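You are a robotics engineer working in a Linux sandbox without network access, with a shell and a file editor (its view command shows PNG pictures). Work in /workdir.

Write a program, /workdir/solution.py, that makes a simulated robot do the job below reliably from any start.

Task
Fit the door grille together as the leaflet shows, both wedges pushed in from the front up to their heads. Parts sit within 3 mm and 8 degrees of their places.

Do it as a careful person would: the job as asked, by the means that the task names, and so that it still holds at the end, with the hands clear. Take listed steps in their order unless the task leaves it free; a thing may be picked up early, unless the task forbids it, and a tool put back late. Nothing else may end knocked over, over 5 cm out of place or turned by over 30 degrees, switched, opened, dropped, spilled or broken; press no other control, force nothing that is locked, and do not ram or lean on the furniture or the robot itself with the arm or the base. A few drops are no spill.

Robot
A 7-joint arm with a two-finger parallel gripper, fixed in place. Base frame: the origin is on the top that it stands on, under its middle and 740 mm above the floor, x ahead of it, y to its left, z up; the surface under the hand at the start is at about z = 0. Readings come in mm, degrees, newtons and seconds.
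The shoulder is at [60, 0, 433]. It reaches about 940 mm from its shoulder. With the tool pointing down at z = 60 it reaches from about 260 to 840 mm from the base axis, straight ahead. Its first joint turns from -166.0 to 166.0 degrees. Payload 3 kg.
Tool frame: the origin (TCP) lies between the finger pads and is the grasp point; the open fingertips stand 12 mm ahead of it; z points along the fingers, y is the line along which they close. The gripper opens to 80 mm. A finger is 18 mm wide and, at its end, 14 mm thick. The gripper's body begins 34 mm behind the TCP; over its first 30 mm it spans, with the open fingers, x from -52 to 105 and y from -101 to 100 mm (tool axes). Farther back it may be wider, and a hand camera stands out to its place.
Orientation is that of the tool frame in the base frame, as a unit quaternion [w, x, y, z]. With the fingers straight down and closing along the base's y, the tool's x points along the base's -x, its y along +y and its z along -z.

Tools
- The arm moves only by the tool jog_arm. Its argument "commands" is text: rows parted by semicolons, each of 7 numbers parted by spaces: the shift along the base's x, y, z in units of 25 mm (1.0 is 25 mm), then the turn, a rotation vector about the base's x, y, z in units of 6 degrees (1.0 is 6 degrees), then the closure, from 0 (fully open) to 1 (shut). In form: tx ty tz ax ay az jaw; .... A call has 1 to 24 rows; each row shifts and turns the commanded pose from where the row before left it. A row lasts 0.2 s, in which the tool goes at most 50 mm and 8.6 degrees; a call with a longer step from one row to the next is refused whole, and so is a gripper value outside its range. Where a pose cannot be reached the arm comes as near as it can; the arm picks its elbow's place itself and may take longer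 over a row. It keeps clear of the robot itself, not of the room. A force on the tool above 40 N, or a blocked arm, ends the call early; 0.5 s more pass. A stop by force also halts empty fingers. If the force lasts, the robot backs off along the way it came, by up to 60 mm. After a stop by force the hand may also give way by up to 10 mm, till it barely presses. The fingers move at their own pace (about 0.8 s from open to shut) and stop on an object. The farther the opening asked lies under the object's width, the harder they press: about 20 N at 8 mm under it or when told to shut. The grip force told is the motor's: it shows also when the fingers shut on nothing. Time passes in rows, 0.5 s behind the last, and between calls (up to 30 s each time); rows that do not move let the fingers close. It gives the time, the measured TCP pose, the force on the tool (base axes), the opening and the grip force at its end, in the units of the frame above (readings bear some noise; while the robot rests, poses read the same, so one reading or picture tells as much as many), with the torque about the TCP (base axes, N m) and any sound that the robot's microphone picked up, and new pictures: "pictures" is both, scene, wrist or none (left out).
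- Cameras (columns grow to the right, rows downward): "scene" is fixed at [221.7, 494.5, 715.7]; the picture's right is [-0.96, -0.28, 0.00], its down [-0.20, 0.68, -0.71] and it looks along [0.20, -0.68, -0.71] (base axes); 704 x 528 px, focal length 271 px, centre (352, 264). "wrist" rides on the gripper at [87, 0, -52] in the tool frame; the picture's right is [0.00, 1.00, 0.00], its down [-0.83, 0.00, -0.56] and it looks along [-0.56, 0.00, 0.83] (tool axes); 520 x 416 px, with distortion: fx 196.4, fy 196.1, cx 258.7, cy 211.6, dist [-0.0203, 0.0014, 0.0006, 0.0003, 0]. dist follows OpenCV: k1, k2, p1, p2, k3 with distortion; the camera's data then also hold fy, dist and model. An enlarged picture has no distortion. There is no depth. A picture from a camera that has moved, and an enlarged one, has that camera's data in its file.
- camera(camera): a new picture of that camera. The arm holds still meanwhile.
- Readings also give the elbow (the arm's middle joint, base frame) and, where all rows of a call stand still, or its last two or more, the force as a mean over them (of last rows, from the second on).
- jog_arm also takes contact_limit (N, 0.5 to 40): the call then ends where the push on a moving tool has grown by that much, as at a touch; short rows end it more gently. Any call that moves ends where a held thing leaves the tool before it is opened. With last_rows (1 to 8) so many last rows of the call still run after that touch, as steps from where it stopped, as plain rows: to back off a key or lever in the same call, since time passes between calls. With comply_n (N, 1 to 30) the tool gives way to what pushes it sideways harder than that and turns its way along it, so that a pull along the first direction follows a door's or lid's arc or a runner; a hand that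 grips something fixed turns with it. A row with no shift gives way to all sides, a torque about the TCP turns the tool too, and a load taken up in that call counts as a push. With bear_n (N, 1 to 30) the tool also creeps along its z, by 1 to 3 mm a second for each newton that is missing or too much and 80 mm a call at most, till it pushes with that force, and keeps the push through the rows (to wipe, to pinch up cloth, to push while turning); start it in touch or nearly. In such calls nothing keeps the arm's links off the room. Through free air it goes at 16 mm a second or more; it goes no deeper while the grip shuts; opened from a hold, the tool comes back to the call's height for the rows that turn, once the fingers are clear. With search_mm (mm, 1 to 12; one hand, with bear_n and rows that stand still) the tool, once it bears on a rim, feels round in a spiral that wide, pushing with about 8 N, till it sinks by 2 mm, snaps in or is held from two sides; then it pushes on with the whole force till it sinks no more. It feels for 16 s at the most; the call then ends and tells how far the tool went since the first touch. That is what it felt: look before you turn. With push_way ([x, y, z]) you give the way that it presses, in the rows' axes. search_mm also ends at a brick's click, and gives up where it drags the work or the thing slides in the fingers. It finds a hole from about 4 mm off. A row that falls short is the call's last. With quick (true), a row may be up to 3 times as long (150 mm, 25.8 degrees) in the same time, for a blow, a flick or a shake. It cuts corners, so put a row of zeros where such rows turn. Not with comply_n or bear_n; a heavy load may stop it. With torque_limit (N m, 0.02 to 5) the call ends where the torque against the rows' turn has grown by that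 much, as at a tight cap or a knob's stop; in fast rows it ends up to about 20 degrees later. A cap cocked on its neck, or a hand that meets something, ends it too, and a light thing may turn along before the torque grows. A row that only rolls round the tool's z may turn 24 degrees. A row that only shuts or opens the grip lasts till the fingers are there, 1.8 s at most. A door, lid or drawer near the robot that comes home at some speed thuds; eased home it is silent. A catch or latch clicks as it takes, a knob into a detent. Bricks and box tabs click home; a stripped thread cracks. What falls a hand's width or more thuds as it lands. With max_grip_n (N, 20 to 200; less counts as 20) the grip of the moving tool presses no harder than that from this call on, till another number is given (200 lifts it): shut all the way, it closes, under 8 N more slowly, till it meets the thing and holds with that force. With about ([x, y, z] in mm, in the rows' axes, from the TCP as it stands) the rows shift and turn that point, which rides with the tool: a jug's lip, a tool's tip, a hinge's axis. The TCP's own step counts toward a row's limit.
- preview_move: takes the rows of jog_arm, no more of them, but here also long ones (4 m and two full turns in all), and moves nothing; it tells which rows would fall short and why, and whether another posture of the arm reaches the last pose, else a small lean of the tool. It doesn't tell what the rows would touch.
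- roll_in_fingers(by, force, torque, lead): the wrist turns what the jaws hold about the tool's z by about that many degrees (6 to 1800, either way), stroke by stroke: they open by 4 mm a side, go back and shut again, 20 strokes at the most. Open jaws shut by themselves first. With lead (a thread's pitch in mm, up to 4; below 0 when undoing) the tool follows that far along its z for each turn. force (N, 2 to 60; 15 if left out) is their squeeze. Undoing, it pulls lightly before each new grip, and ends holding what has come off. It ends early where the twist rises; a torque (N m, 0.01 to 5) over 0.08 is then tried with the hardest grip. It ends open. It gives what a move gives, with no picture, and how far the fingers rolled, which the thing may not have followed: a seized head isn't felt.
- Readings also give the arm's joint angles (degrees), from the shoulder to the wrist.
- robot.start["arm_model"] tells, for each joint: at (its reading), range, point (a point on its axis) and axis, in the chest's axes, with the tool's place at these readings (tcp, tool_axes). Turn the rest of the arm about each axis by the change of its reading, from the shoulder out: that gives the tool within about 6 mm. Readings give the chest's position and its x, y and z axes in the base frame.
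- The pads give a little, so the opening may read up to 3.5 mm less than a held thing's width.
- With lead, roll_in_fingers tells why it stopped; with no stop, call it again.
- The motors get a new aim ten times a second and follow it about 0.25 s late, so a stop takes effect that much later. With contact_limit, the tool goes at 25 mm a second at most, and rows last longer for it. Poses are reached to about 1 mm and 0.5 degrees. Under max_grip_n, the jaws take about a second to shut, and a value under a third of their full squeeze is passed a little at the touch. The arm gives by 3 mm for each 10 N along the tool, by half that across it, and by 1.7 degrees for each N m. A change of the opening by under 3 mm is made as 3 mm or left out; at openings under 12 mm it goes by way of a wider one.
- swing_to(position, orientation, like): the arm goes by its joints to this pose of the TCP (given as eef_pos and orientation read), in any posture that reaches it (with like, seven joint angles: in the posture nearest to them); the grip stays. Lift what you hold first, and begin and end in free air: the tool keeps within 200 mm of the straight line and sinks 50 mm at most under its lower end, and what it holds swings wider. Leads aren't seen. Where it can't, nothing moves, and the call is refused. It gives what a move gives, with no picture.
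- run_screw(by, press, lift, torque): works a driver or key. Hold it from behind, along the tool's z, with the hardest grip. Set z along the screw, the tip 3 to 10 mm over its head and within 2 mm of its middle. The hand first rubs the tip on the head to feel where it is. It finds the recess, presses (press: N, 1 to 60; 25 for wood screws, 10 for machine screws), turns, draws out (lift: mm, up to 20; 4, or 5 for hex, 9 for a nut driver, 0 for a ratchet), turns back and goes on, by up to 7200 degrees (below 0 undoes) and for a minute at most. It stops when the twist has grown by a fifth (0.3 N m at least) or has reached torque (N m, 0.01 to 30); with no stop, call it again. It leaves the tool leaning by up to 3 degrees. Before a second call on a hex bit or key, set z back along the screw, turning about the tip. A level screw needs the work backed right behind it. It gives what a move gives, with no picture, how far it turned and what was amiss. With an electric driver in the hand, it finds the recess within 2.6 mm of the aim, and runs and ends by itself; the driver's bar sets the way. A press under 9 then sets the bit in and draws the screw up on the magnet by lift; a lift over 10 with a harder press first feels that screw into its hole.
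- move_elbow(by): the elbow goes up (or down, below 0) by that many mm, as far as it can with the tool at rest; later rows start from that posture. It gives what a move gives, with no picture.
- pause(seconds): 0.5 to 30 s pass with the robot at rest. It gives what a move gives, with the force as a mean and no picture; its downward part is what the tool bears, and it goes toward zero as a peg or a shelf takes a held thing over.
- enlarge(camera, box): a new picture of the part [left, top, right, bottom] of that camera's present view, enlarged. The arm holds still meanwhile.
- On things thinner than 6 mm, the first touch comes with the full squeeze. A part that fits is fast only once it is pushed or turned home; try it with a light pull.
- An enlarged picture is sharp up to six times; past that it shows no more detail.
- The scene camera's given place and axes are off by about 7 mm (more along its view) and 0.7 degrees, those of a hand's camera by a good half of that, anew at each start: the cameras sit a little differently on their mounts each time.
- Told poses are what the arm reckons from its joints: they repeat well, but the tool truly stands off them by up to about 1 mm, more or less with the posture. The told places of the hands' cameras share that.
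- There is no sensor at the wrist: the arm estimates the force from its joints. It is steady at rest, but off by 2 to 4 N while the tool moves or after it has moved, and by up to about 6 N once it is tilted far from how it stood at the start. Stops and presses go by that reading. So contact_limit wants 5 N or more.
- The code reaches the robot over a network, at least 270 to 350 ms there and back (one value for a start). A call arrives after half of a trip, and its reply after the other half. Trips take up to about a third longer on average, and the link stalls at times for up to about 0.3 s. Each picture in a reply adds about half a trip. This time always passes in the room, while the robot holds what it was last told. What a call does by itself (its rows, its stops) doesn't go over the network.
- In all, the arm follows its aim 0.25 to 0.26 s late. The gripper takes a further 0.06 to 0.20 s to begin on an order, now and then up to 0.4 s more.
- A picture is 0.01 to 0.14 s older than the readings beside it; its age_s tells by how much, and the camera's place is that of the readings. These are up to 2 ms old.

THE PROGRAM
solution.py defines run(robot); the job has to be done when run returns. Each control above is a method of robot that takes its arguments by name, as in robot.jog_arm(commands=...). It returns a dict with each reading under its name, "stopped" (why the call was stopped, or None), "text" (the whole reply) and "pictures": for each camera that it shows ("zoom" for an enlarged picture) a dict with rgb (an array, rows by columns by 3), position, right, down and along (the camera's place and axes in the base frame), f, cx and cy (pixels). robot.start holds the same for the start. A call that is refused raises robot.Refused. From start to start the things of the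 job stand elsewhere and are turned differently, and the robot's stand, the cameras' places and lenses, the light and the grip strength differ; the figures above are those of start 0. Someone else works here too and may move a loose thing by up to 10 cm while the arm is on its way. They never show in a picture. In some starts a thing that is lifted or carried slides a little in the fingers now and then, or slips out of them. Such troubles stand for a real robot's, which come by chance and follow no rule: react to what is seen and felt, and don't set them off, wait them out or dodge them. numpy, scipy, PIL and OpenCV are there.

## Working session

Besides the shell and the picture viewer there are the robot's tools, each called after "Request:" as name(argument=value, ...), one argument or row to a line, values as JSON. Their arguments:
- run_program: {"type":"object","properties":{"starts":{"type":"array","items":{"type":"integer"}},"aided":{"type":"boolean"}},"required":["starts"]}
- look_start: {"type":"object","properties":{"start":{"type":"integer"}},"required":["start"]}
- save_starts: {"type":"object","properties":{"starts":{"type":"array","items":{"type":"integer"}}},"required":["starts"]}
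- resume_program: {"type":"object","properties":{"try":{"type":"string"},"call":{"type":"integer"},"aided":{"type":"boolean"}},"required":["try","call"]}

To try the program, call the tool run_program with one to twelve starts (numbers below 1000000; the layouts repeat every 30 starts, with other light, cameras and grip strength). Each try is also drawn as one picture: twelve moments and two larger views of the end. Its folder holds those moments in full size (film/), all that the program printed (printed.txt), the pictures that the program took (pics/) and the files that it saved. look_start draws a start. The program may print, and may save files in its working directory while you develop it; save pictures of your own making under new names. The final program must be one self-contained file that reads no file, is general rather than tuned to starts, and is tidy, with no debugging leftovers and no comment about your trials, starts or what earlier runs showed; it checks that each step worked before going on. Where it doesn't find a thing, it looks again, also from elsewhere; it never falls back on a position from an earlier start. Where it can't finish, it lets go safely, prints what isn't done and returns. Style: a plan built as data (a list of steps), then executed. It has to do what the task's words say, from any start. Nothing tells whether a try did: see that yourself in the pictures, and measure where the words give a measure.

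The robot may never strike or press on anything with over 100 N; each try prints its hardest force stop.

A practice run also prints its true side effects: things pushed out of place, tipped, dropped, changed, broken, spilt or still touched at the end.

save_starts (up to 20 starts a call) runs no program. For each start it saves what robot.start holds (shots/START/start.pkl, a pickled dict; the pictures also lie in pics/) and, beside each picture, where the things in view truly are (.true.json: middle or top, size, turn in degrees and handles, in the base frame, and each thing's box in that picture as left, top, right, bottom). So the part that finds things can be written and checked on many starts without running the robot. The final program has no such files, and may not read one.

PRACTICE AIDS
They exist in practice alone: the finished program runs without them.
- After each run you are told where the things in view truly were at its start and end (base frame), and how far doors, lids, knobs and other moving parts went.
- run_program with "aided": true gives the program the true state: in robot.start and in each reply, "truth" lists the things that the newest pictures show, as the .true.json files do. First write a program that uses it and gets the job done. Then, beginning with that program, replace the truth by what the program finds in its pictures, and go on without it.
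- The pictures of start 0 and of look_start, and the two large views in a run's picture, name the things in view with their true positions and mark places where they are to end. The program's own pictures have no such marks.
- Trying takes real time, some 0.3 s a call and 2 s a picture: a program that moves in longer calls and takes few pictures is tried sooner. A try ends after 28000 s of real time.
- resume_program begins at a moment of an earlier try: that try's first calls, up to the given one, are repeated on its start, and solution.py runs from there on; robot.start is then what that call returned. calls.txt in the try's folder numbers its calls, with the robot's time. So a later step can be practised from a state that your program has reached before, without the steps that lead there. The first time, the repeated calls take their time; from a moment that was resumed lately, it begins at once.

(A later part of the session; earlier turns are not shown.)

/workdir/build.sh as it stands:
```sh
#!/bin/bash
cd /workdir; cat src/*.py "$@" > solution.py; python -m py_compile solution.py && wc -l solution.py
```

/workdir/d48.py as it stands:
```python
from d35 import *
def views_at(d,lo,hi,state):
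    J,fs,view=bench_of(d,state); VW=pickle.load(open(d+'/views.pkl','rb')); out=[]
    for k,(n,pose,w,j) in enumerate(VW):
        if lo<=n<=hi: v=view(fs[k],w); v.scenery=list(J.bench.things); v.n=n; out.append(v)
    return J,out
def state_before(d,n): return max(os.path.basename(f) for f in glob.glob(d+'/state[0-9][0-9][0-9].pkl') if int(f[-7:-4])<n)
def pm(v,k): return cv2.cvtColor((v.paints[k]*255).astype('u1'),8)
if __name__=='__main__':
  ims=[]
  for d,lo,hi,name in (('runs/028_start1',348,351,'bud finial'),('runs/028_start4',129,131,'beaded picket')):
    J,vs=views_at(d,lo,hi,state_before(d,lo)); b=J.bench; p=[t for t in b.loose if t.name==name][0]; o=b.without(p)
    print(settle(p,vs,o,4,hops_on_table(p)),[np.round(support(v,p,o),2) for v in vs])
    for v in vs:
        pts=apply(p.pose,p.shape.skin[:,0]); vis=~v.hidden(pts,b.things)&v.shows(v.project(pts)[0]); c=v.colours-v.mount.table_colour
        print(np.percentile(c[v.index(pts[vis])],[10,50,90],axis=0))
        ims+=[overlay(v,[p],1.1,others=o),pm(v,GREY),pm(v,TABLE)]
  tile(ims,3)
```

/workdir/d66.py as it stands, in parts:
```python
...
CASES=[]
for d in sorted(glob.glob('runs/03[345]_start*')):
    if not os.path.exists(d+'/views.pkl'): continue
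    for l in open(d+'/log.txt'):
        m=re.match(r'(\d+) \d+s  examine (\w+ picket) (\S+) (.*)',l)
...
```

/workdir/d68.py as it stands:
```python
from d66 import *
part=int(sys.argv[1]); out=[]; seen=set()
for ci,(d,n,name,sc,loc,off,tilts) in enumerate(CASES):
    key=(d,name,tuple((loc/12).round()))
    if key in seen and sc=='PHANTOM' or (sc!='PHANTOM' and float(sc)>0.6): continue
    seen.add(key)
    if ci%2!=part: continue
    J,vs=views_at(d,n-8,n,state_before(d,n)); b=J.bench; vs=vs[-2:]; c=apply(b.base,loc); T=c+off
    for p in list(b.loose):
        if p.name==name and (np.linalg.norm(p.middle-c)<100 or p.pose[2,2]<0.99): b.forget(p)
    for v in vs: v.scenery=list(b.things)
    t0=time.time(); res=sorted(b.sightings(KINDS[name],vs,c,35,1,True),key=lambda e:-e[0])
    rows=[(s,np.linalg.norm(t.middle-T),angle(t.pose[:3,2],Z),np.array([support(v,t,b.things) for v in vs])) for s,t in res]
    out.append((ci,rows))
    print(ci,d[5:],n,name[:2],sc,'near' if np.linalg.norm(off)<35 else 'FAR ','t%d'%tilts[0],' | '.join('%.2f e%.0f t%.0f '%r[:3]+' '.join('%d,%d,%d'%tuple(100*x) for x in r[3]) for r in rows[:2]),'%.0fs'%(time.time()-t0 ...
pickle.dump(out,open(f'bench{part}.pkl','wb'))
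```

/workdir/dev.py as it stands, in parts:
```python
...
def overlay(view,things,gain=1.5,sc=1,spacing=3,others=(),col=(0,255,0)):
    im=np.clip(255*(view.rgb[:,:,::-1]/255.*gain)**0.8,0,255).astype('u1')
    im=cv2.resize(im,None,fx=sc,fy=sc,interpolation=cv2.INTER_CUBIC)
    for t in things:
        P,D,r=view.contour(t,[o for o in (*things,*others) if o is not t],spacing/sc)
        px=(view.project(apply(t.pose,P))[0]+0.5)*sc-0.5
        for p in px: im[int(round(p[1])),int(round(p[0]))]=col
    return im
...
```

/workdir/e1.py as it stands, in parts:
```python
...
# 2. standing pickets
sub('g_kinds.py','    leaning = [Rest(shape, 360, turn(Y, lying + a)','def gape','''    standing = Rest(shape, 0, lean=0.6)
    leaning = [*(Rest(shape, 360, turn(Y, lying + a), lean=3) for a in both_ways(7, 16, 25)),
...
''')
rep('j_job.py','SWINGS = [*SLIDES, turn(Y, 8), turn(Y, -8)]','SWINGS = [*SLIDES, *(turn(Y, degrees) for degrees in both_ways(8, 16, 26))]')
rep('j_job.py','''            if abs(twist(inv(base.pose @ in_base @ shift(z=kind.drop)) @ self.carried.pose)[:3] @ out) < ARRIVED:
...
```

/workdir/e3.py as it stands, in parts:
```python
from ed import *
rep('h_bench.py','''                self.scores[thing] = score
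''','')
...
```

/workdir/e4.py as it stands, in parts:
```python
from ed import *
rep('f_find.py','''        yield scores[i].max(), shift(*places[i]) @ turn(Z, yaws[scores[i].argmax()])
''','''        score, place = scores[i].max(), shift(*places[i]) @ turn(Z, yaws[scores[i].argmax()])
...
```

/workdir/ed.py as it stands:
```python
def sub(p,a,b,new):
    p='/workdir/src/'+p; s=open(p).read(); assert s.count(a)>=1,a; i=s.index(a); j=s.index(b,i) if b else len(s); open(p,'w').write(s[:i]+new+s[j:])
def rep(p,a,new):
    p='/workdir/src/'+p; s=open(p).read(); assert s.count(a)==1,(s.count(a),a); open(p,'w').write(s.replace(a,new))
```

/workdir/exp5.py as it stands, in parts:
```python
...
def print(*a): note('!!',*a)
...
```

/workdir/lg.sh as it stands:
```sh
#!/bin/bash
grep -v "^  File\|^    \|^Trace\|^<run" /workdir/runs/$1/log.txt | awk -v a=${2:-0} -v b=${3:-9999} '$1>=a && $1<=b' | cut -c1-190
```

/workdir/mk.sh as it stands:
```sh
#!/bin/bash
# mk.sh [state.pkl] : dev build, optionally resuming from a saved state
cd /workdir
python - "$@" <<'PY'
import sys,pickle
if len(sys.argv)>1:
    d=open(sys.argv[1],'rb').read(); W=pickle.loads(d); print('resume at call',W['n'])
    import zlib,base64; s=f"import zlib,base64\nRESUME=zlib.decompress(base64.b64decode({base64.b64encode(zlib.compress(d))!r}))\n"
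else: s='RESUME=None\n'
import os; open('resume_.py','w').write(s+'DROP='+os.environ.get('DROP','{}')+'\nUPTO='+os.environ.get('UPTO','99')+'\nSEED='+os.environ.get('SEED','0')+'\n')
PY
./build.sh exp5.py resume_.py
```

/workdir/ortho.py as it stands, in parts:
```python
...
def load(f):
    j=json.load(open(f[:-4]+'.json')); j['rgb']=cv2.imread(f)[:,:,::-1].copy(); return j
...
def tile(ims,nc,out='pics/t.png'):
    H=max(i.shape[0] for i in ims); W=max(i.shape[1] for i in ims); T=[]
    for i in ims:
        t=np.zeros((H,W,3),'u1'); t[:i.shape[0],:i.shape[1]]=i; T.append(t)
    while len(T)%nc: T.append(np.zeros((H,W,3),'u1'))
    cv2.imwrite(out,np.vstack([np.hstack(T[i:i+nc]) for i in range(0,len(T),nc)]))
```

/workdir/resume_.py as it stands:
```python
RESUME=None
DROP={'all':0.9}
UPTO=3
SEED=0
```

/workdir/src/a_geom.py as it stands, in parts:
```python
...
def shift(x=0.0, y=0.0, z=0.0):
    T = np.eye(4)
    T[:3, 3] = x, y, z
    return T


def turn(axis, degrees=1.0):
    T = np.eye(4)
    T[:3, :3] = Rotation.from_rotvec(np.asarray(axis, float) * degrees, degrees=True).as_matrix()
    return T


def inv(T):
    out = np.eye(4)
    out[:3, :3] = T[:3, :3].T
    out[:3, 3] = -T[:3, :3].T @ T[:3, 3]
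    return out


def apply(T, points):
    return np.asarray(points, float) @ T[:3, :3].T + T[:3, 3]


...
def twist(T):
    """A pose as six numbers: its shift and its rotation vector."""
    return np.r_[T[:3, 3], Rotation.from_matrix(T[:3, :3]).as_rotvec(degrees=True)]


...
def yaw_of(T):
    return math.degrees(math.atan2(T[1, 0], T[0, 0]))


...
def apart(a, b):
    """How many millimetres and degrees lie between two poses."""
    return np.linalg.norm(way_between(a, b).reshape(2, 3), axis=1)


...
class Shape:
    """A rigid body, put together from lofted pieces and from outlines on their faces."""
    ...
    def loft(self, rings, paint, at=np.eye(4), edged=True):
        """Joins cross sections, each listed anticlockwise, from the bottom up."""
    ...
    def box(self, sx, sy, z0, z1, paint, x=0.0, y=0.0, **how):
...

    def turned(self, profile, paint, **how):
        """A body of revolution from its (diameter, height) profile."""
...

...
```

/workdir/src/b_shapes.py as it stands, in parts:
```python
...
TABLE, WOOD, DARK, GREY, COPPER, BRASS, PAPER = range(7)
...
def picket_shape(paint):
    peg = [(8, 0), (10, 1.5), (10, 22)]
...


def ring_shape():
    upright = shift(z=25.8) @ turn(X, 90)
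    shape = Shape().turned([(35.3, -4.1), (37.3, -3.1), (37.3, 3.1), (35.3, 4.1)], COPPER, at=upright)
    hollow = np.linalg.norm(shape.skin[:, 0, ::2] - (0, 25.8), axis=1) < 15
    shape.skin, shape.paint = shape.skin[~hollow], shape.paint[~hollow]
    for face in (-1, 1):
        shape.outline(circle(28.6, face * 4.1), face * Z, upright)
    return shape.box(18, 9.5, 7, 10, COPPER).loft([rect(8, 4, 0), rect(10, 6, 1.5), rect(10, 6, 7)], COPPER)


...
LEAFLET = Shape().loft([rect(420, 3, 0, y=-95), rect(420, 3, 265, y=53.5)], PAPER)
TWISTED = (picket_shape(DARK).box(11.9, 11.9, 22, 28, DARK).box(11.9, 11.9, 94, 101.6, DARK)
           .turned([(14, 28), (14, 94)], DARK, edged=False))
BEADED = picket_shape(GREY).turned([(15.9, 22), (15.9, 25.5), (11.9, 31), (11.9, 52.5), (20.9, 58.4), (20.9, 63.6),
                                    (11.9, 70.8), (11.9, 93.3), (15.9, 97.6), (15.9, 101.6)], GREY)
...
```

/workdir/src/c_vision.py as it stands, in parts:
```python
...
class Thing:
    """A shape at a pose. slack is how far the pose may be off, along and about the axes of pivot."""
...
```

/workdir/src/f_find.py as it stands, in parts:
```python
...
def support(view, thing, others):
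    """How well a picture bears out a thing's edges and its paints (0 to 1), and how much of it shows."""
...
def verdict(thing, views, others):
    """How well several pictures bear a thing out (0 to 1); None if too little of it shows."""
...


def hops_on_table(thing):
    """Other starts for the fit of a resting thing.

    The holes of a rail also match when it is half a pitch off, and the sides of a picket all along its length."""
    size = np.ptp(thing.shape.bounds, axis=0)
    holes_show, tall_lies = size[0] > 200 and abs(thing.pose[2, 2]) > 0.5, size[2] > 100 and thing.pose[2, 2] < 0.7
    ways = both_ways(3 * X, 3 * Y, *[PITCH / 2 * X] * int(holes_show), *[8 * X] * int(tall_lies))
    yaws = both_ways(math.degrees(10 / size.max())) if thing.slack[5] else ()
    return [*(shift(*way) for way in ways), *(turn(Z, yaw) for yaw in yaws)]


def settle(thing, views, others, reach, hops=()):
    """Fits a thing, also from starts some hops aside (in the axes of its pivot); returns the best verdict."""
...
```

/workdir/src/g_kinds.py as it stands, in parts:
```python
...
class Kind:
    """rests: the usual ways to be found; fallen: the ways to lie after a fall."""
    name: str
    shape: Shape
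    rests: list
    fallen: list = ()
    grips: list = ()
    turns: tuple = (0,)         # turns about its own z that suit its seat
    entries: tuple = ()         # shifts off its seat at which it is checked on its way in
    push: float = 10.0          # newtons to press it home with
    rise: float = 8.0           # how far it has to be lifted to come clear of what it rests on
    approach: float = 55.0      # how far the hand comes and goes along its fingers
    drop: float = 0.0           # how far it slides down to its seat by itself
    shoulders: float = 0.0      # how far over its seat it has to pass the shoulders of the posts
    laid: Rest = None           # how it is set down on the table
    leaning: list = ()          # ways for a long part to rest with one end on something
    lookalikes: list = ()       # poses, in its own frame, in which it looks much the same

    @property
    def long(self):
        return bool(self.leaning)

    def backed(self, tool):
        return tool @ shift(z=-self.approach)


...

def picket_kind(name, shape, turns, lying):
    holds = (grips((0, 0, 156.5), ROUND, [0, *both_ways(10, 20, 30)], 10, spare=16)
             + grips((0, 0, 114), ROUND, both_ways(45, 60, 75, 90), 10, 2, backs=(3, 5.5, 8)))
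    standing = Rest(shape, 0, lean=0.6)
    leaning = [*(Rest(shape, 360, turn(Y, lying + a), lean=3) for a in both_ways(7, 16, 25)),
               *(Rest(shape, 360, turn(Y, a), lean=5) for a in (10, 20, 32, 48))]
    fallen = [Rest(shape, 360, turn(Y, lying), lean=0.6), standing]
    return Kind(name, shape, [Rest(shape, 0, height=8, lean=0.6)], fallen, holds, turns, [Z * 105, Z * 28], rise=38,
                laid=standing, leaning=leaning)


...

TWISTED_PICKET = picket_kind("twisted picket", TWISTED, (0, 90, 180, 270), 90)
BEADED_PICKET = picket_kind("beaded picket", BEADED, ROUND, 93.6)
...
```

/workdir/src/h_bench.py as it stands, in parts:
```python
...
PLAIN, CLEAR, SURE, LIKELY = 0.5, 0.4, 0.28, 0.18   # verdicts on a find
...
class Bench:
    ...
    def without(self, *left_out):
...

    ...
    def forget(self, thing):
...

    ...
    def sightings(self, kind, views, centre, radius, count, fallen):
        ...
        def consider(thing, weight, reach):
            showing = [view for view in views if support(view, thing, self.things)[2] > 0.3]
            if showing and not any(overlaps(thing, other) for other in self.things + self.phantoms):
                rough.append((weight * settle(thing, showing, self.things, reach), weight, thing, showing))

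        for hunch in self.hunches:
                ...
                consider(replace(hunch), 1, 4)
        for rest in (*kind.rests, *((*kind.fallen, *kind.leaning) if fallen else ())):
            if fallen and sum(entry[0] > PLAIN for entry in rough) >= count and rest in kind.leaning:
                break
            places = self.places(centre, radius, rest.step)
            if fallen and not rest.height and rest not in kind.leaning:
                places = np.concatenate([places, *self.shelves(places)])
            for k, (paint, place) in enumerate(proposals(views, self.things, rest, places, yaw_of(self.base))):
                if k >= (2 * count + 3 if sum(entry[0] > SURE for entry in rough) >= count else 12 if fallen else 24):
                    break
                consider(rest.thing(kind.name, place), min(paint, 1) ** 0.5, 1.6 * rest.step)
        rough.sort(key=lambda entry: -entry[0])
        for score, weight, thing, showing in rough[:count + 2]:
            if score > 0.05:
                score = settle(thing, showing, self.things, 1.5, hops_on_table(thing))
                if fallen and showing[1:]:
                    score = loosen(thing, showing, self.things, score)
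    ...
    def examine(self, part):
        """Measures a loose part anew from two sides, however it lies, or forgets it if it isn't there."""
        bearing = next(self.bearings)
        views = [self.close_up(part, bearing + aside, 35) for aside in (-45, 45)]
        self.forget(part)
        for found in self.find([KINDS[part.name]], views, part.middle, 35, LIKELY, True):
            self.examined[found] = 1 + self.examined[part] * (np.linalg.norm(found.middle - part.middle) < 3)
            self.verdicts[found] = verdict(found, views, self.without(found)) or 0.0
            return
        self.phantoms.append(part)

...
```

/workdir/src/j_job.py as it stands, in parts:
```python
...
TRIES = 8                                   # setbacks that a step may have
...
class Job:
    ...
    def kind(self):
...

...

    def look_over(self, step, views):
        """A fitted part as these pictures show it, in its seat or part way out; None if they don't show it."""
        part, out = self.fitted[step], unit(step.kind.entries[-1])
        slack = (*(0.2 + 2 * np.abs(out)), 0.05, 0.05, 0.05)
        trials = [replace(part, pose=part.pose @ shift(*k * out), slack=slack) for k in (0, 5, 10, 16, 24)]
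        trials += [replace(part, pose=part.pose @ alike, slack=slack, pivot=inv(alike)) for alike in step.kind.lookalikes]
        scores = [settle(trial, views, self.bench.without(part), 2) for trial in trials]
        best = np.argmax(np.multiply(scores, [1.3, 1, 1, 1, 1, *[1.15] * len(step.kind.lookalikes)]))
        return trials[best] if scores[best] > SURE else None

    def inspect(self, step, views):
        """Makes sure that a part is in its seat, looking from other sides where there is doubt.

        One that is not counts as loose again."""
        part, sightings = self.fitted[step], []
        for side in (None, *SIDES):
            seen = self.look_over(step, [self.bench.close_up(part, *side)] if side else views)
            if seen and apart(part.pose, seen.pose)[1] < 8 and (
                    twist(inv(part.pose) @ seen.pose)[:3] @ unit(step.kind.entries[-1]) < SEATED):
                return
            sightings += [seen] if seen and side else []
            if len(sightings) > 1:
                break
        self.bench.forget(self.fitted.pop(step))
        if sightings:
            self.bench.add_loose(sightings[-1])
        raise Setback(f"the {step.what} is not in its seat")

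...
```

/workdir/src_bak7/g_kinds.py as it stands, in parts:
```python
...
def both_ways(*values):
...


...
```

View /workdir/pics/t.png

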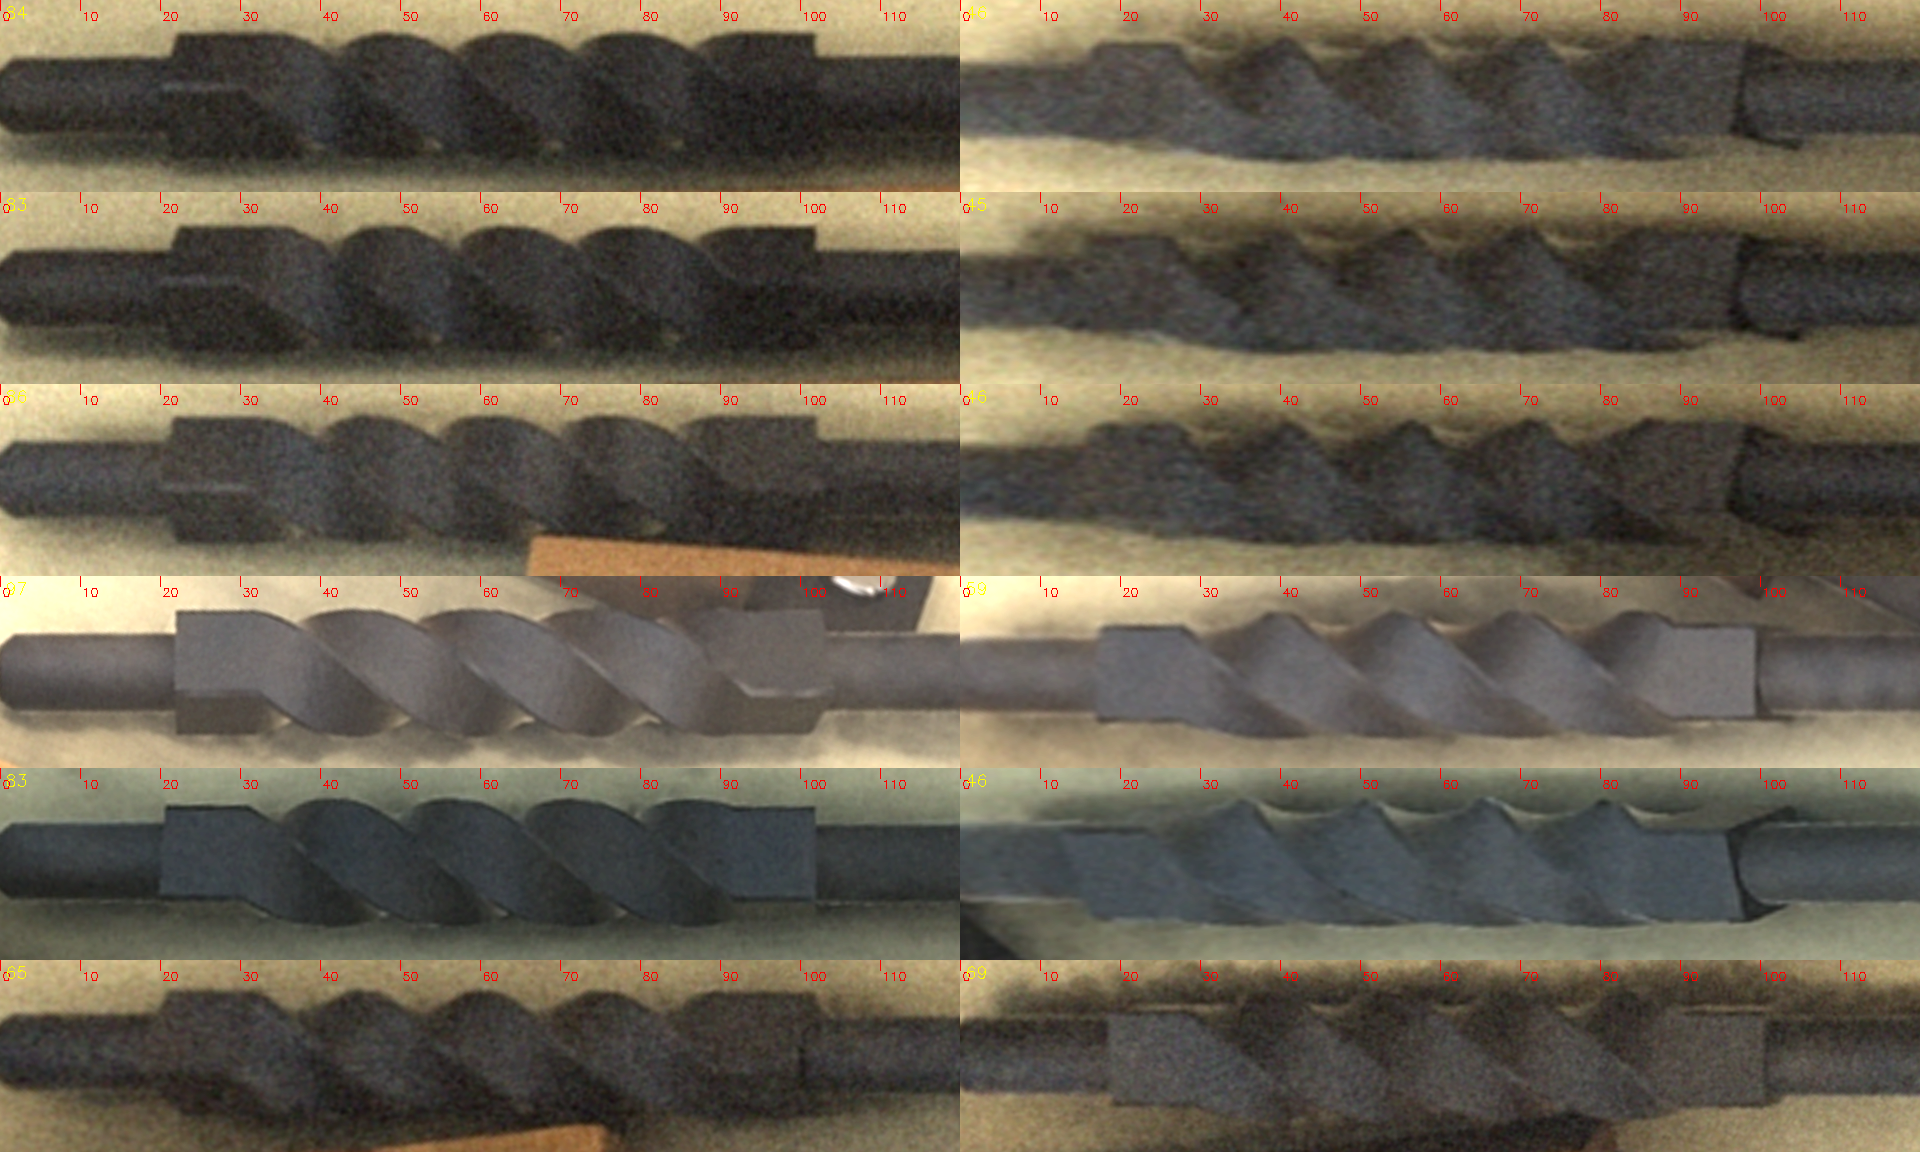

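```bash
cd /workdir; export OMP_NUM_THREADS=1 OPENBLAS_NUM_THREADS=1; cp -r src src_bak11; cat > e5.py <<'E'
from ed import *
rep('b_shapes.py','''TWISTED = (picket_shape(DARK).box(11.9, 11.9, 22, 28, DARK).box(11.9, 11.9, 94, 101.6, DARK)
           .turned([(14, 28), (14, 94)], DARK, edged=False))
''','''TWISTED = twisted_shape()
''')
rep('b_shapes.py','''def ring_shape():''','''def twisted_shape():
    """A square bar with one full twist, which hides and blocks as if it were round."""
    square = np.concatenate([apply(turn(Z, yaw), [(5.5, y, 0) for y in (-5.5, -3.5, 3.5)]) for yaw in (0, 90, 180, 270)])
    sections = [apply(shift(z=z) @ turn(Z, 6 * np.clip(z - 32, 0, 60)), square) for z in (22, *range(32, 93, 2), 101.6)]
    shape = picket_shape(DARK).turned([(14, 32), (14, 92)], DARK, edged=False)
    shape.box(11, 11, 22, 32, DARK, edged=False).box(11, 11, 92, 101.6, DARK, edged=False)
    shape.edges = np.concatenate([shape.edges, Shape().loft(sections, DARK).edges])
    return shape


def ring_shape():''')
rep('g_kinds.py','def picket_kind(name, shape, turns, lying):','def picket_kind(name, shape, turns, lying, **how):')
rep('g_kinds.py','laid=standing, leaning=leaning)','laid=standing, leaning=leaning, **how)')
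rep('g_kinds.py','''TWISTED_PICKET = picket_kind("twisted picket", TWISTED, (0, 90, 180, 270), 90)''','''TWISTED_PICKET = picket_kind("twisted picket", TWISTED, (0, 90, 180, 270), 90,
                             lookalikes=[turn(Z, yaw) for yaw in (45, *both_ways(11, 22, 33))])''')
E
python e5.py; cat > d71.py <<'E'
from d66 import *
ims=[]
for ci,pose,slack,pivot,_ in pickle.load(open('tw.pkl','rb')):
    d,n,name,sc,loc,off,tilts=CASES[ci]; J,vs=views_at(d,n-8,n,state_before(d,n)); b=J.bench; vs=vs[-2:]; c=apply(b.base,loc)
    for p in list(b.loose):
        if p.name==name and (np.linalg.norm(p.middle-c)<100 or p.pose[2,2]<0.99): b.forget(p)
    for v in vs: v.scenery=list(b.things)
    R=[]
    for roll in range(0,90,10):
        t=Thing(name,TWISTED,pose@turn(Z,roll),slack,turn(Z,-roll)@pivot); R.append((settle(t,vs,b.things,1.5),t))
    print(ci,' '.join('%.2f'%s for s,t in R)); t=max(R,key=lambda e:e[0])[1]; ims+=[overlay(v,[t],1.6,sc=1.3) for v in vs]
tile(ims[6:12],3)
E
python d71.py
```

```text
2 0.65 0.61 0.58 0.55 0.53 0.53 0.56 0.58 0.62
7 0.60 0.56 0.54 0.53 0.51 0.53 0.57 0.61 0.64
11 0.62 0.60 0.55 0.53 0.53 0.52 0.54 0.58 0.60
56 0.70 0.63 0.57 0.53 0.54 0.56 0.58 0.62 0.69
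72 0.64 0.64 0.64 0.59 0.57 0.57 0.57 0.57 0.60
82 0.66 0.61 0.56 0.54 0.53 0.56 0.58 0.62 0.65
87 0.63 0.61 0.56 0.52 0.52 0.51 0.54 0.56 0.59
103 0.58 0.63 0.63 0.60 0.56 0.51 0.49 0.50 0.54
120 0.65 0.59 0.54 0.52 0.53 0.58 0.59 0.65 0.67
97 0.69 0.72 0.71 0.69 0.58 0.52 0.52 0.53 0.58
```

View /workdir/pics/t.png

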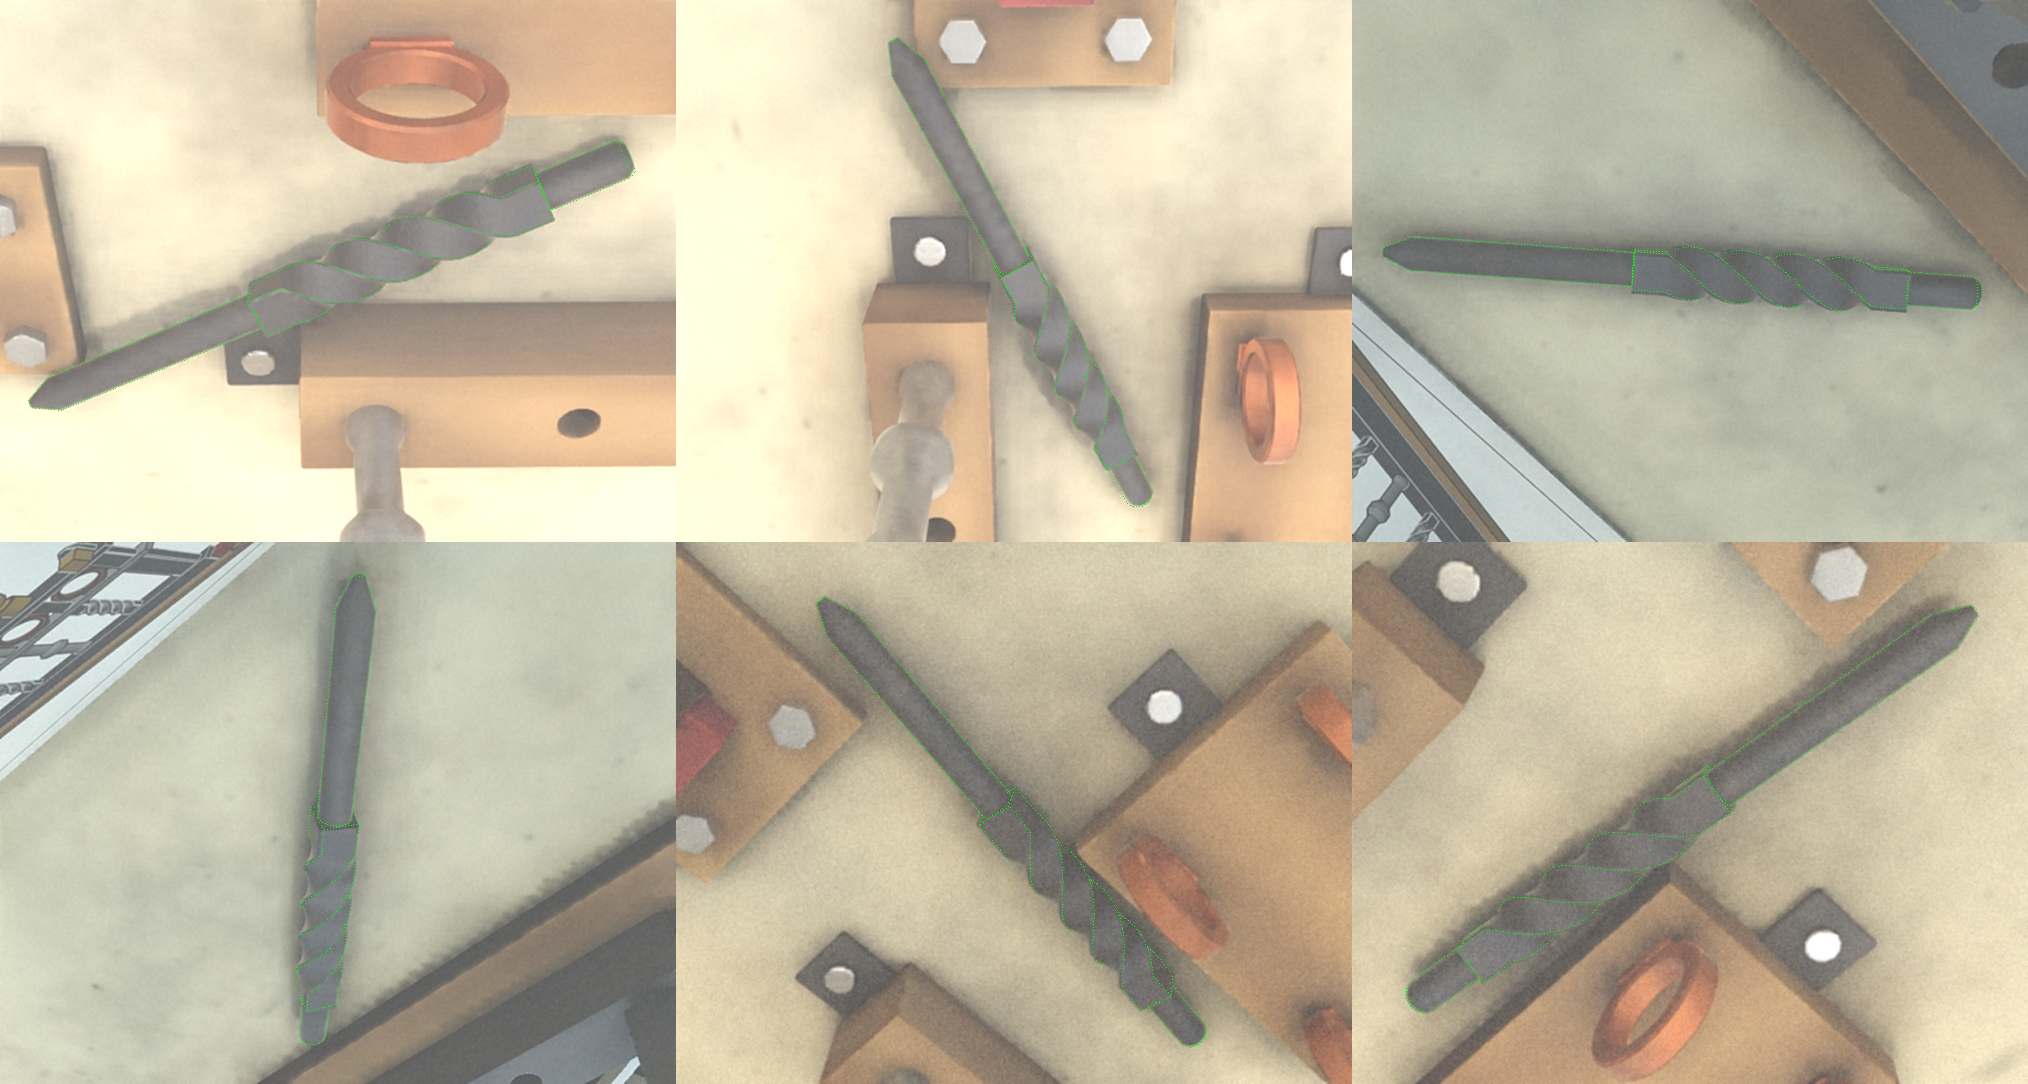

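```bash
cd /workdir; export OMP_NUM_THREADS=1 OPENBLAS_NUM_THREADS=1; cat > d72.py <<'E'
from d48 import *
import re
for d in sorted(glob.glob('runs/03[345]_start*')):
    ns=[int(l.split()[0]) for l in open(d+'/log.txt') if 'look_over' in l and 'twisted' in l]
    for n in ns:
        later=sorted(f for f in glob.glob(d+'/state[0-9][0-9][0-9].pkl') if int(f[-7:-4])>=n)
        if not later: continue
        J,vs=views_at(d,n-1,n,os.path.basename(later[0])); b=J.bench
        st=[s for s in J.fitted if s.kind is TWISTED_PICKET]
        if not st or len(vs)<2: continue
        p=J.fitted[st[-1]]; T=[t for t in J.truth if t['name']==p.name and np.linalg.norm(t['centre']-p.middle)<8]
        if not T: continue
        R=[]
        for roll in (0,30,-30):
            t=replace(p,pose=p.pose@turn(Z,roll),slack=(.2,.2,2.2,.05,.05,10),pivot=np.eye(4)); s=settle(t,vs,b.without(p),2); R.append('%.2f %4.0f %4.1f'%(s,*twist(inv(p.pose)@t.pose)[[5,2]]))
        print(d[5:].ljust(12),n,'true %4.0f'%((T[0]['yaw']-yaw_of(p.pose)+45)%90-45),' | '.join(R))
E
python d72.py
```

```text
033_start13  107 true   -0 0.59   -4 -0.1 | 0.48   22 -1.0 | 0.45  -22 -0.6
033_start14  84 true    1 0.62   -2  0.7 | 0.59   13 -0.6 | 0.60  -11  0.6
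033_start14  108 true    0 0.59   -1  1.2 | 0.53   16  0.4 | 0.59   -6  1.8
033_start15  158 true   10 0.61    6  0.4 | 0.62   13  0.0 | 0.36  -30 -0.5
033_start17  87 true   -0 0.65   -3  0.9 | 0.47   20  0.3 | 0.60  -18  0.7
033_start17  133 true   -1 0.69   -4  0.5 | 0.51   18 -0.0 | 0.48  -28  0.1
033_start18  114 true   -0 0.62   -4  0.0 | 0.52   14 -0.6 | 0.52  -18 -0.3
033_start18  168 true   -3 0.76    1  0.1 | 0.71   11  0.1 | 0.56  -24  0.1
033_start19  108 true    2 0.64   -1  1.0 | 0.60   10  0.5 | 0.46  -21  0.4
033_start19  133 true    1 0.65   -2  0.3 | 0.56   16 -0.2 | 0.47  -24 -0.1
034_start0   112 true   10 0.53    7  1.1 | 0.52   19  0.3 | 0.39  -40 -0.1
034_start0   352 true    3 0.61    1  2.3 | 0.56   17  1.4 | 0.57   -7  1.6
034_start1   110 true   -0 0.69   -4  0.2 | 0.47   24 -0.4 | 0.67   -7  0.4
034_start1   165 true   -0 0.71   -3  0.7 | 0.48   31  0.6 | 0.68  -10  0.6
034_start10  105 true   -5 0.61   -7  0.3 | 0.50   16 -1.0 | 0.61   -9  0.4
034_start10  181 true    6 0.80    6 -0.2 | 0.81    9 -0.3 | 0.62  -36 -0.0
034_start14  137 true   -1 0.71   -5 -0.2 | 0.54   23 -0.3 | 0.61  -20 -0.2
034_start15  89 true   14 0.62   11  2.3 | 0.57   24  1.0 | 0.43  -29  0.4
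034_start15  109 true   10 0.59    9  3.0 | 0.56   23  1.4 | 0.36  -29  1.6
034_start3   103 true    1 0.59   -1  0.6 | 0.56   12 -0.2 | 0.40  -34 -0.5
034_start3   156 true    0 0.58   -3  1.9 | 0.41   28  1.2 | 0.54  -20  1.8
034_start9   109 true   -0 0.60   -4  0.3 | 0.55   16 -0.6 | 0.39  -27 -0.5
034_start9   218 true   13 0.81   10  0.1 | 0.81   12  0.1 | 0.61  -29  0.2
035_start0   95 true    1 0.60    0  0.4 | 0.59   12 -0.7 | 0.31  -31 -0.7
035_start0   216 true   26 0.62    8 -0.3 | 0.67   22 -0.1 | 0.54  -41 -0.2
035_start13  90 true   -1 0.60   -4  0.2 | 0.42   23 -0.2 | 0.57  -15 -0.0
035_start14  88 true    0 0.61   -2  0.1 | 0.60   14 -1.2 | 0.59  -11  0.0
035_start14  281 true   -1 0.84   -2 -0.3 | 0.85    3 -0.3 | 0.75  -32 -0.9
035_start15  135 true    1 0.63   -3  0.7 | 0.59   19 -0.4 | 0.49  -18  0.1
035_start17  115 true    2 0.62   -1  0.7 | 0.54   18 -0.1 | 0.44  -20  0.1
035_start17  138 true   -0 0.68    2  0.4 | 0.59   22 -0.0 | 0.42  -25 -0.2
035_start18  120 true   -1 0.63   -4  0.4 | 0.46   19 -0.3 | 0.57  -15 -0.1
035_start18  322 true   -9 0.82   -5 -0.2 | 0.73   21 -0.3 | 0.81  -13 -0.3
```

```bash
cd /workdir; export OMP_NUM_THREADS=1 OPENBLAS_NUM_THREADS=1; cat > e6.py <<'E'
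from ed import *
rep('b_shapes.py','''    sections = [apply(shift(z=z) @ turn(Z, 6 * np.clip(z - 32, 0, 60)), square) for z in (22, *range(32, 93, 2), 101.6)]
''','''    sections = [apply(shift(z=z) @ turn(Z, 6 * np.clip(z - 32.4, 0, 60)), square)
                for z in (22, *np.linspace(32.4, 92.4, 31), 101.6)]
''')
rep('g_kinds.py','''    laid: Rest = None ''','''    spin: float = 0.05          # how far it may turn in its seat, where that shows
    laid: Rest = None ''')
rep('g_kinds.py','(0, 90, 180, 270), 90,\n','(0, 90, 180, 270), 90, spin=20,\n')
rep('j_job.py','np.abs(out)), 0.05, 0.05, 0.05)','np.abs(out)), 0.05, 0.05, step.kind.spin)')
rep('j_job.py','''        trials = [replace(part, pose=part.pose @ shift(*k * out), slack=slack) for k in (0, 5, 10, 16, 24)]
        trials += [replace(part, pose=part.pose @ alike, slack=slack, pivot=inv(alike)) for alike in step.kind.lookalikes]
''','''        offsets = [*(shift(*k * out) for k in (0, 5, 10, 16, 24)), *step.kind.lookalikes]
        trials = [replace(part, pose=part.pose @ offset, slack=slack, pivot=inv(offset)) for offset in offsets]
''')
rep('j_job.py','''        return trials[best] if scores[best] > SURE else None
''','''        return trials[best] if settle(trials[best], views, self.bench.without(part), 1.5) > SURE else None
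''')
rep('j_job.py','''        part, sightings = self.fitted[step], []
''','''        part, sightings = self.fitted[step], []
        askew = 6 if self.setbacks[step] < TRIES - 3 else 20
''')
rep('j_job.py','apart(part.pose, seen.pose)[1] < 8 and','apart(part.pose, seen.pose)[1] < askew and')
# visibility counts
rep('f_find.py','''def hops_on_table''','''def exposure(thing, views, others):
    """A weight (0 to 1) for a find that is partly hidden, even in the two pictures that show the most of it."""
    return math.sqrt(np.mean(sorted(support(view, thing, others)[2] for view in views)[-2:]))


def hops_on_table''')
rep('h_bench.py','''            self.verdicts[found] = verdict(found, views, self.without(found)) or 0.0
''','''            others = self.without(found)
            self.verdicts[found] = (verdict(found, views, others) or 0.0) * exposure(found, views, others)
''')
rep('h_bench.py','''                rough.append((weight * settle(thing, showing, self.things, reach), weight, thing, showing))
''','''                weight *= exposure(thing, showing, self.things) if fallen else 1
                rough.append((weight * settle(thing, showing, self.things, reach), weight, thing, showing))
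''')
rep('h_bench.py','else 12 if fallen else 24','else 16 if fallen else 24')
E
python e6.py; sed -i 's/for roll in (0,30,-30):/for roll in (0,):/; s/s=settle(t,vs,b.without(p),2); R/s=settle(t,vs,b.without(p),2); t=J.look_over(st[-1],vs); R/' d72.py; python d72.py | awk '{printf "%s/%s ", $4,$6}'; echo; (python d68.py 0 > b0.txt 2>&1 &  python d68.py 1 > b1.txt 2>&1; wait); cat b0.txt b1.txt | sort -k6,6 -k1,1n | awk '{printf "%s:%s %s %s %s; ", $1,$6,$8,$9,$NF}'
```

```text
-0/-3 1/-2 0/0 10/7 -0/-3 -1/-3 -0/-3 -3/2 2/-1 1/-2 10/7 3/1 -0/-3 -0/-1 -5/-7 6/7 -1/-2 14/11 10/9 1/-1 0/-2 -0/-4 13/12 1/-2 26/15 -1/-4 0/-1 -1/-0 1/-3 2/-1 -0/3 -1/-4 -9/-4 
15:FAR 0.14 e276 18s; 16:FAR 0.28 e244 15s; 17:FAR 0.30 e249 8s; 18:FAR 0.29 e281 9s; 19:FAR 0.35 e231 6s; 21:FAR 0.23 e859 15s; 23:FAR 0.23 e588 10s; 24:FAR 0.25 e520 13s; 25:FAR 0.29 e557 16s; 26:FAR 0.32 e552 15s; 27:FAR 0.24 e627 15s; 28:FAR 0.30 e559 14s; 29:FAR 0.27 e601 16s; 30:FAR 0.28 e589 15s; 35:FAR 5s  5s; 36:FAR 0.19 e184 13s; 37:FAR 0.19 e184 12s; 38:FAR 0.21 e180 14s; 40:FAR 0.13 e102 11s; 41:FAR 0.09 e283 15s; 58:FAR 0.31 e270 10s; 59:FAR 0.21 e428 18s; 60:FAR 0.27 e401 17s; 61:FAR 0.15 e421 17s; 63:FAR 0.14 e183 10s; 74:FAR 0.16 e133 8s; 78:FAR 4s  4s; 80:FAR 0.06 e158 7s; 83:FAR 1s  1s; 84:FAR 0.18 e311 5s; 85:FAR 1s  1s; 88:FAR 0.48 e2 11s; 89:FAR 0.24 e180 11s; 90:FAR 1s  1s; 91:FAR 0.20 e188 13s; 92:FAR 0.28 e187 12s; 93:FAR 0.35 e192 14s; 95:FAR 0.21 e210 10s; 96:FAR 0.17 e185 12s; 104:FAR 0.37 e58 14s; 105:FAR 0.33 e55 8s; 106:FAR 0.31 e59 18s; 107:FAR 0.22 e77 15s; 109:FAR 0.27 e66 14s; 110:FAR 0.34 e29 9s; 114:FAR 4s  4s; 119:FAR 2s  2s; 0:near 0.51 e1 10s; 1:near 0.51 e1 11s; 2:near 0.51 e2 10s; 3:near 0.54 e2 11s; 4:near 0.60 e1 11s; 5:near 0.61 e1 10s; 6:near 0.54 e2 10s; 7:near 0.57 e2 4s; 8:near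 0.42 e15 11s; 9:near 0.58 e2 10s; 10:near 0.53 e2 10s; 11:near 0.61 e1 12s; 13:near 0.60 e1 4s; 14:near 0.59 e1 4s; 22:near 0.51 e0 9s; 32:near 0.57 e1 8s; 34:near 0.37 e1 9s; 42:near 0.44 e1 12s; 43:near 0.45 e2 13s; 47:near 0.53 e2 20s; 49:near 0.67 e1 12s; 52:near 0.52 e2 5s; 53:near 0.67 e2 13s; 54:near 0.50 e2 5s; 56:near 0.65 e2 10s; 57:near 0.63 e5 4s; 62:near 0.55 e1 5s; 64:near 0.46 e2 9s; 65:near 0.50 e2 10s; 67:near 0.56 e2 4s; 69:near 0.61 e1 10s; 70:near 0.63 e1 13s; 71:near 0.38 e11 11s; 72:near 0.65 e1 4s; 76:near 0.57 e1 11s; 77:near 0.49 e2 13s; 79:near 0.52 e1 4s; 81:near 0.45 e1 10s; 82:near 0.62 e1 13s; 87:near 0.58 e1 13s; 94:near 0.64 e3 4s; 97:near 0.72 e2 12s; 98:near 0.68 e2 11s; 101:near 0.57 e2 12s; 102:near 0.56 e2 3s; 103:near 0.63 e1 12s; 113:near 0.63 e0 4s; 115:near 0.63 e1 4s; 116:near 0.60 e0 6s; 117:near 0.53 e0 4s; 118:near 0.62 e0 11s; 120:near 0.62 e1 5s; 
```

```bash
cd /workdir; export OMP_NUM_THREADS=1 OPENBLAS_NUM_THREADS=1; cat > e7.py <<'E'
from ed import *
rep('f_find.py','*[8 * X] * int(tall_lies))','*[7.5 * X, 15 * X] * int(tall_lies))')
E
python e7.py; sed -i 's/    if ci%2!=part: continue/    if (ci not in map(int,sys.argv[2:])) if sys.argv[2:] else ci%2!=part: continue/' d68.py; python d68.py 0 8 71 110 34 88 105; ./lg.sh 035_start13 128 150 | cut -c1-150; ./lg.sh 035_start18 243 270 | cut -c1-150;  ./lg.sh 035_start18 340 370 | cut -c1-150
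```

```text
8 033_start13 238 tw 0.36 near t90 0.59 e1 t90 72,94,100 60,93,99 | 0.58 e1 t90 74,95,100 65,95,100 13s
34 034_start0 90 tw 0.48 near t0 0.37 e1 t0 55,95,100 47,95,100 | 0.23 e26 t0 33,95,91 25,95,90 9s
71 034_start9 159 tw 0.55 near t90 0.56 e1 t90 65,94,100 54,95,100 | 0.55 e1 t90 66,93,100 56,95,100 12s
88 035_start13 205 tw 0.30 FAR  t90 0.48 e2 t89 46,93,96 68,92,100 | 0.35 e3 t91 40,89,95 43,86,91 10s
105 035_start15 109 tw 0.41 FAR  t90 0.33 e55 t66 31,79,52 49,95,86 | 0.32 e79 t107 11,58,28 52,92,52 8s
110 035_start15 180 tw 0.30 FAR  t90 0.34 e29 t90 43,96,68 49,95,69 | 0.26 e76 t48 36,86,5 39,83,72 9s
128 380s  width 9.5
129 385s INJECT twisted picket [-287 26 300]
131 388s !! right twisted picket: it has left the fingers
131 388s STEP right twisted picket cpu 188
136 400s  find ['twiste'] twiste [-210 -41 7.0] TRUE [0.4 -1.3 0] tilt 90/89
140 432s  find ['twiste'] twiste [-196 -42 7.0] TRUE [15 -1.8 0] tilt 90/90
140 432s  examine twisted picket 0.36 [-196 -42 7.0] TRUE [15 -1.8 0] tilt 90/90
144 449s  find ['twiste'] twiste [-139 188 86] TRUE [-90 187 13] tilt 0/9
148 487s  find ['twiste']
148 487s  examine twisted picket PHANTOM [-139 188 86] TRUE [-90 187 13] tilt 0/9
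243 718s  find ['twiste'] twiste [37 59 7.0] TRUE [-0.3 0.2 0] tilt 90/90
243 718s  examine twisted picket 0.52 [37 59 7.0] TRUE [-0.3 0.2 0] tilt 90/90
243 718s !! right twisted picket: it is no longer where it was
243 718s STEP right twisted picket cpu 1019
243 718s DRAG twisted picket [37 59 7.0] to [253 102 7.0] tool [116 71 27] [0.2 -0.3 -0.9] cost 45
249 742s  confirm twisted picket True 0.56 [1.0 0.4 0 -0.1 -0.6 1.1] TRUE [-0.6 -0.4 -0.1] tilt 90/89
251 749s   stop: row 10: the force on the tool changed by as much  [1.6 -0.1 1.1]
252 752s   stop: row 6: the force on the tool changed by as much a [2.0 1.1 -0.6]
252 752s  wiped [116 73 27] [155 81 15] F [2.0 1.1 -0.6]
258 769s  find ['twiste']
258 769s  examine twisted picket PHANTOM [253 102 7.0] TRUE [169 -111 0] tilt 90/89
258 769s STEP right twisted picket cpu 1028
262 777s  find ['twiste'] twiste [53 61 7.0] TRUE [-1.7 0.2 0] tilt 90/90
268 812s  find ['twiste'] twiste [53 62 6.9] TRUE [-0.9 0.5 0.1] tilt 90/89
268 812s  examine twisted picket 0.55 [53 62 6.9] TRUE [-0.9 0.5 0.1] tilt 90/89
268 812s TAKE twisted picket [142 -448 7.0] cost 42.5 tilt 36 makeshift to [-204 -342]
343 977s  find ['beaded'] beaded [10 30 32] TRUE [0.8 3.7 2.7] tilt 113/110
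348 998s  find ['beaded'] beaded [12 27 34] TRUE [-0.2 0.8 0.5] tilt 113/112
348 998s  examine beaded picket 0.65 [12 27 34] TRUE [-0.2 0.8 0.5] tilt 113/112
348 998s DRAG beaded picket [12 27 34] to [-14 42 10] tool [-3.5 56 49] [0.1 -0.4 -0.9] cost 55
353 1020s  confirm beaded picket True 0.68 [0.2 -0.3 -0.7 0.1 -0.2 0.1] TRUE [0.1 0.1 0.2] tilt 113/112
356 1030s  wiped [-2.8 56 44] [-29 71 36] F [0.1 0.4 6.2]
365 1047s EXC SystemError('cpu')
```

```bash
cd /workdir; DROP="{'twisted picket':0.9,'beaded picket':0.9,'slotted rail':0.9}" UPTO=3 ./mk.sh
```

```text
2472 solution.py
```

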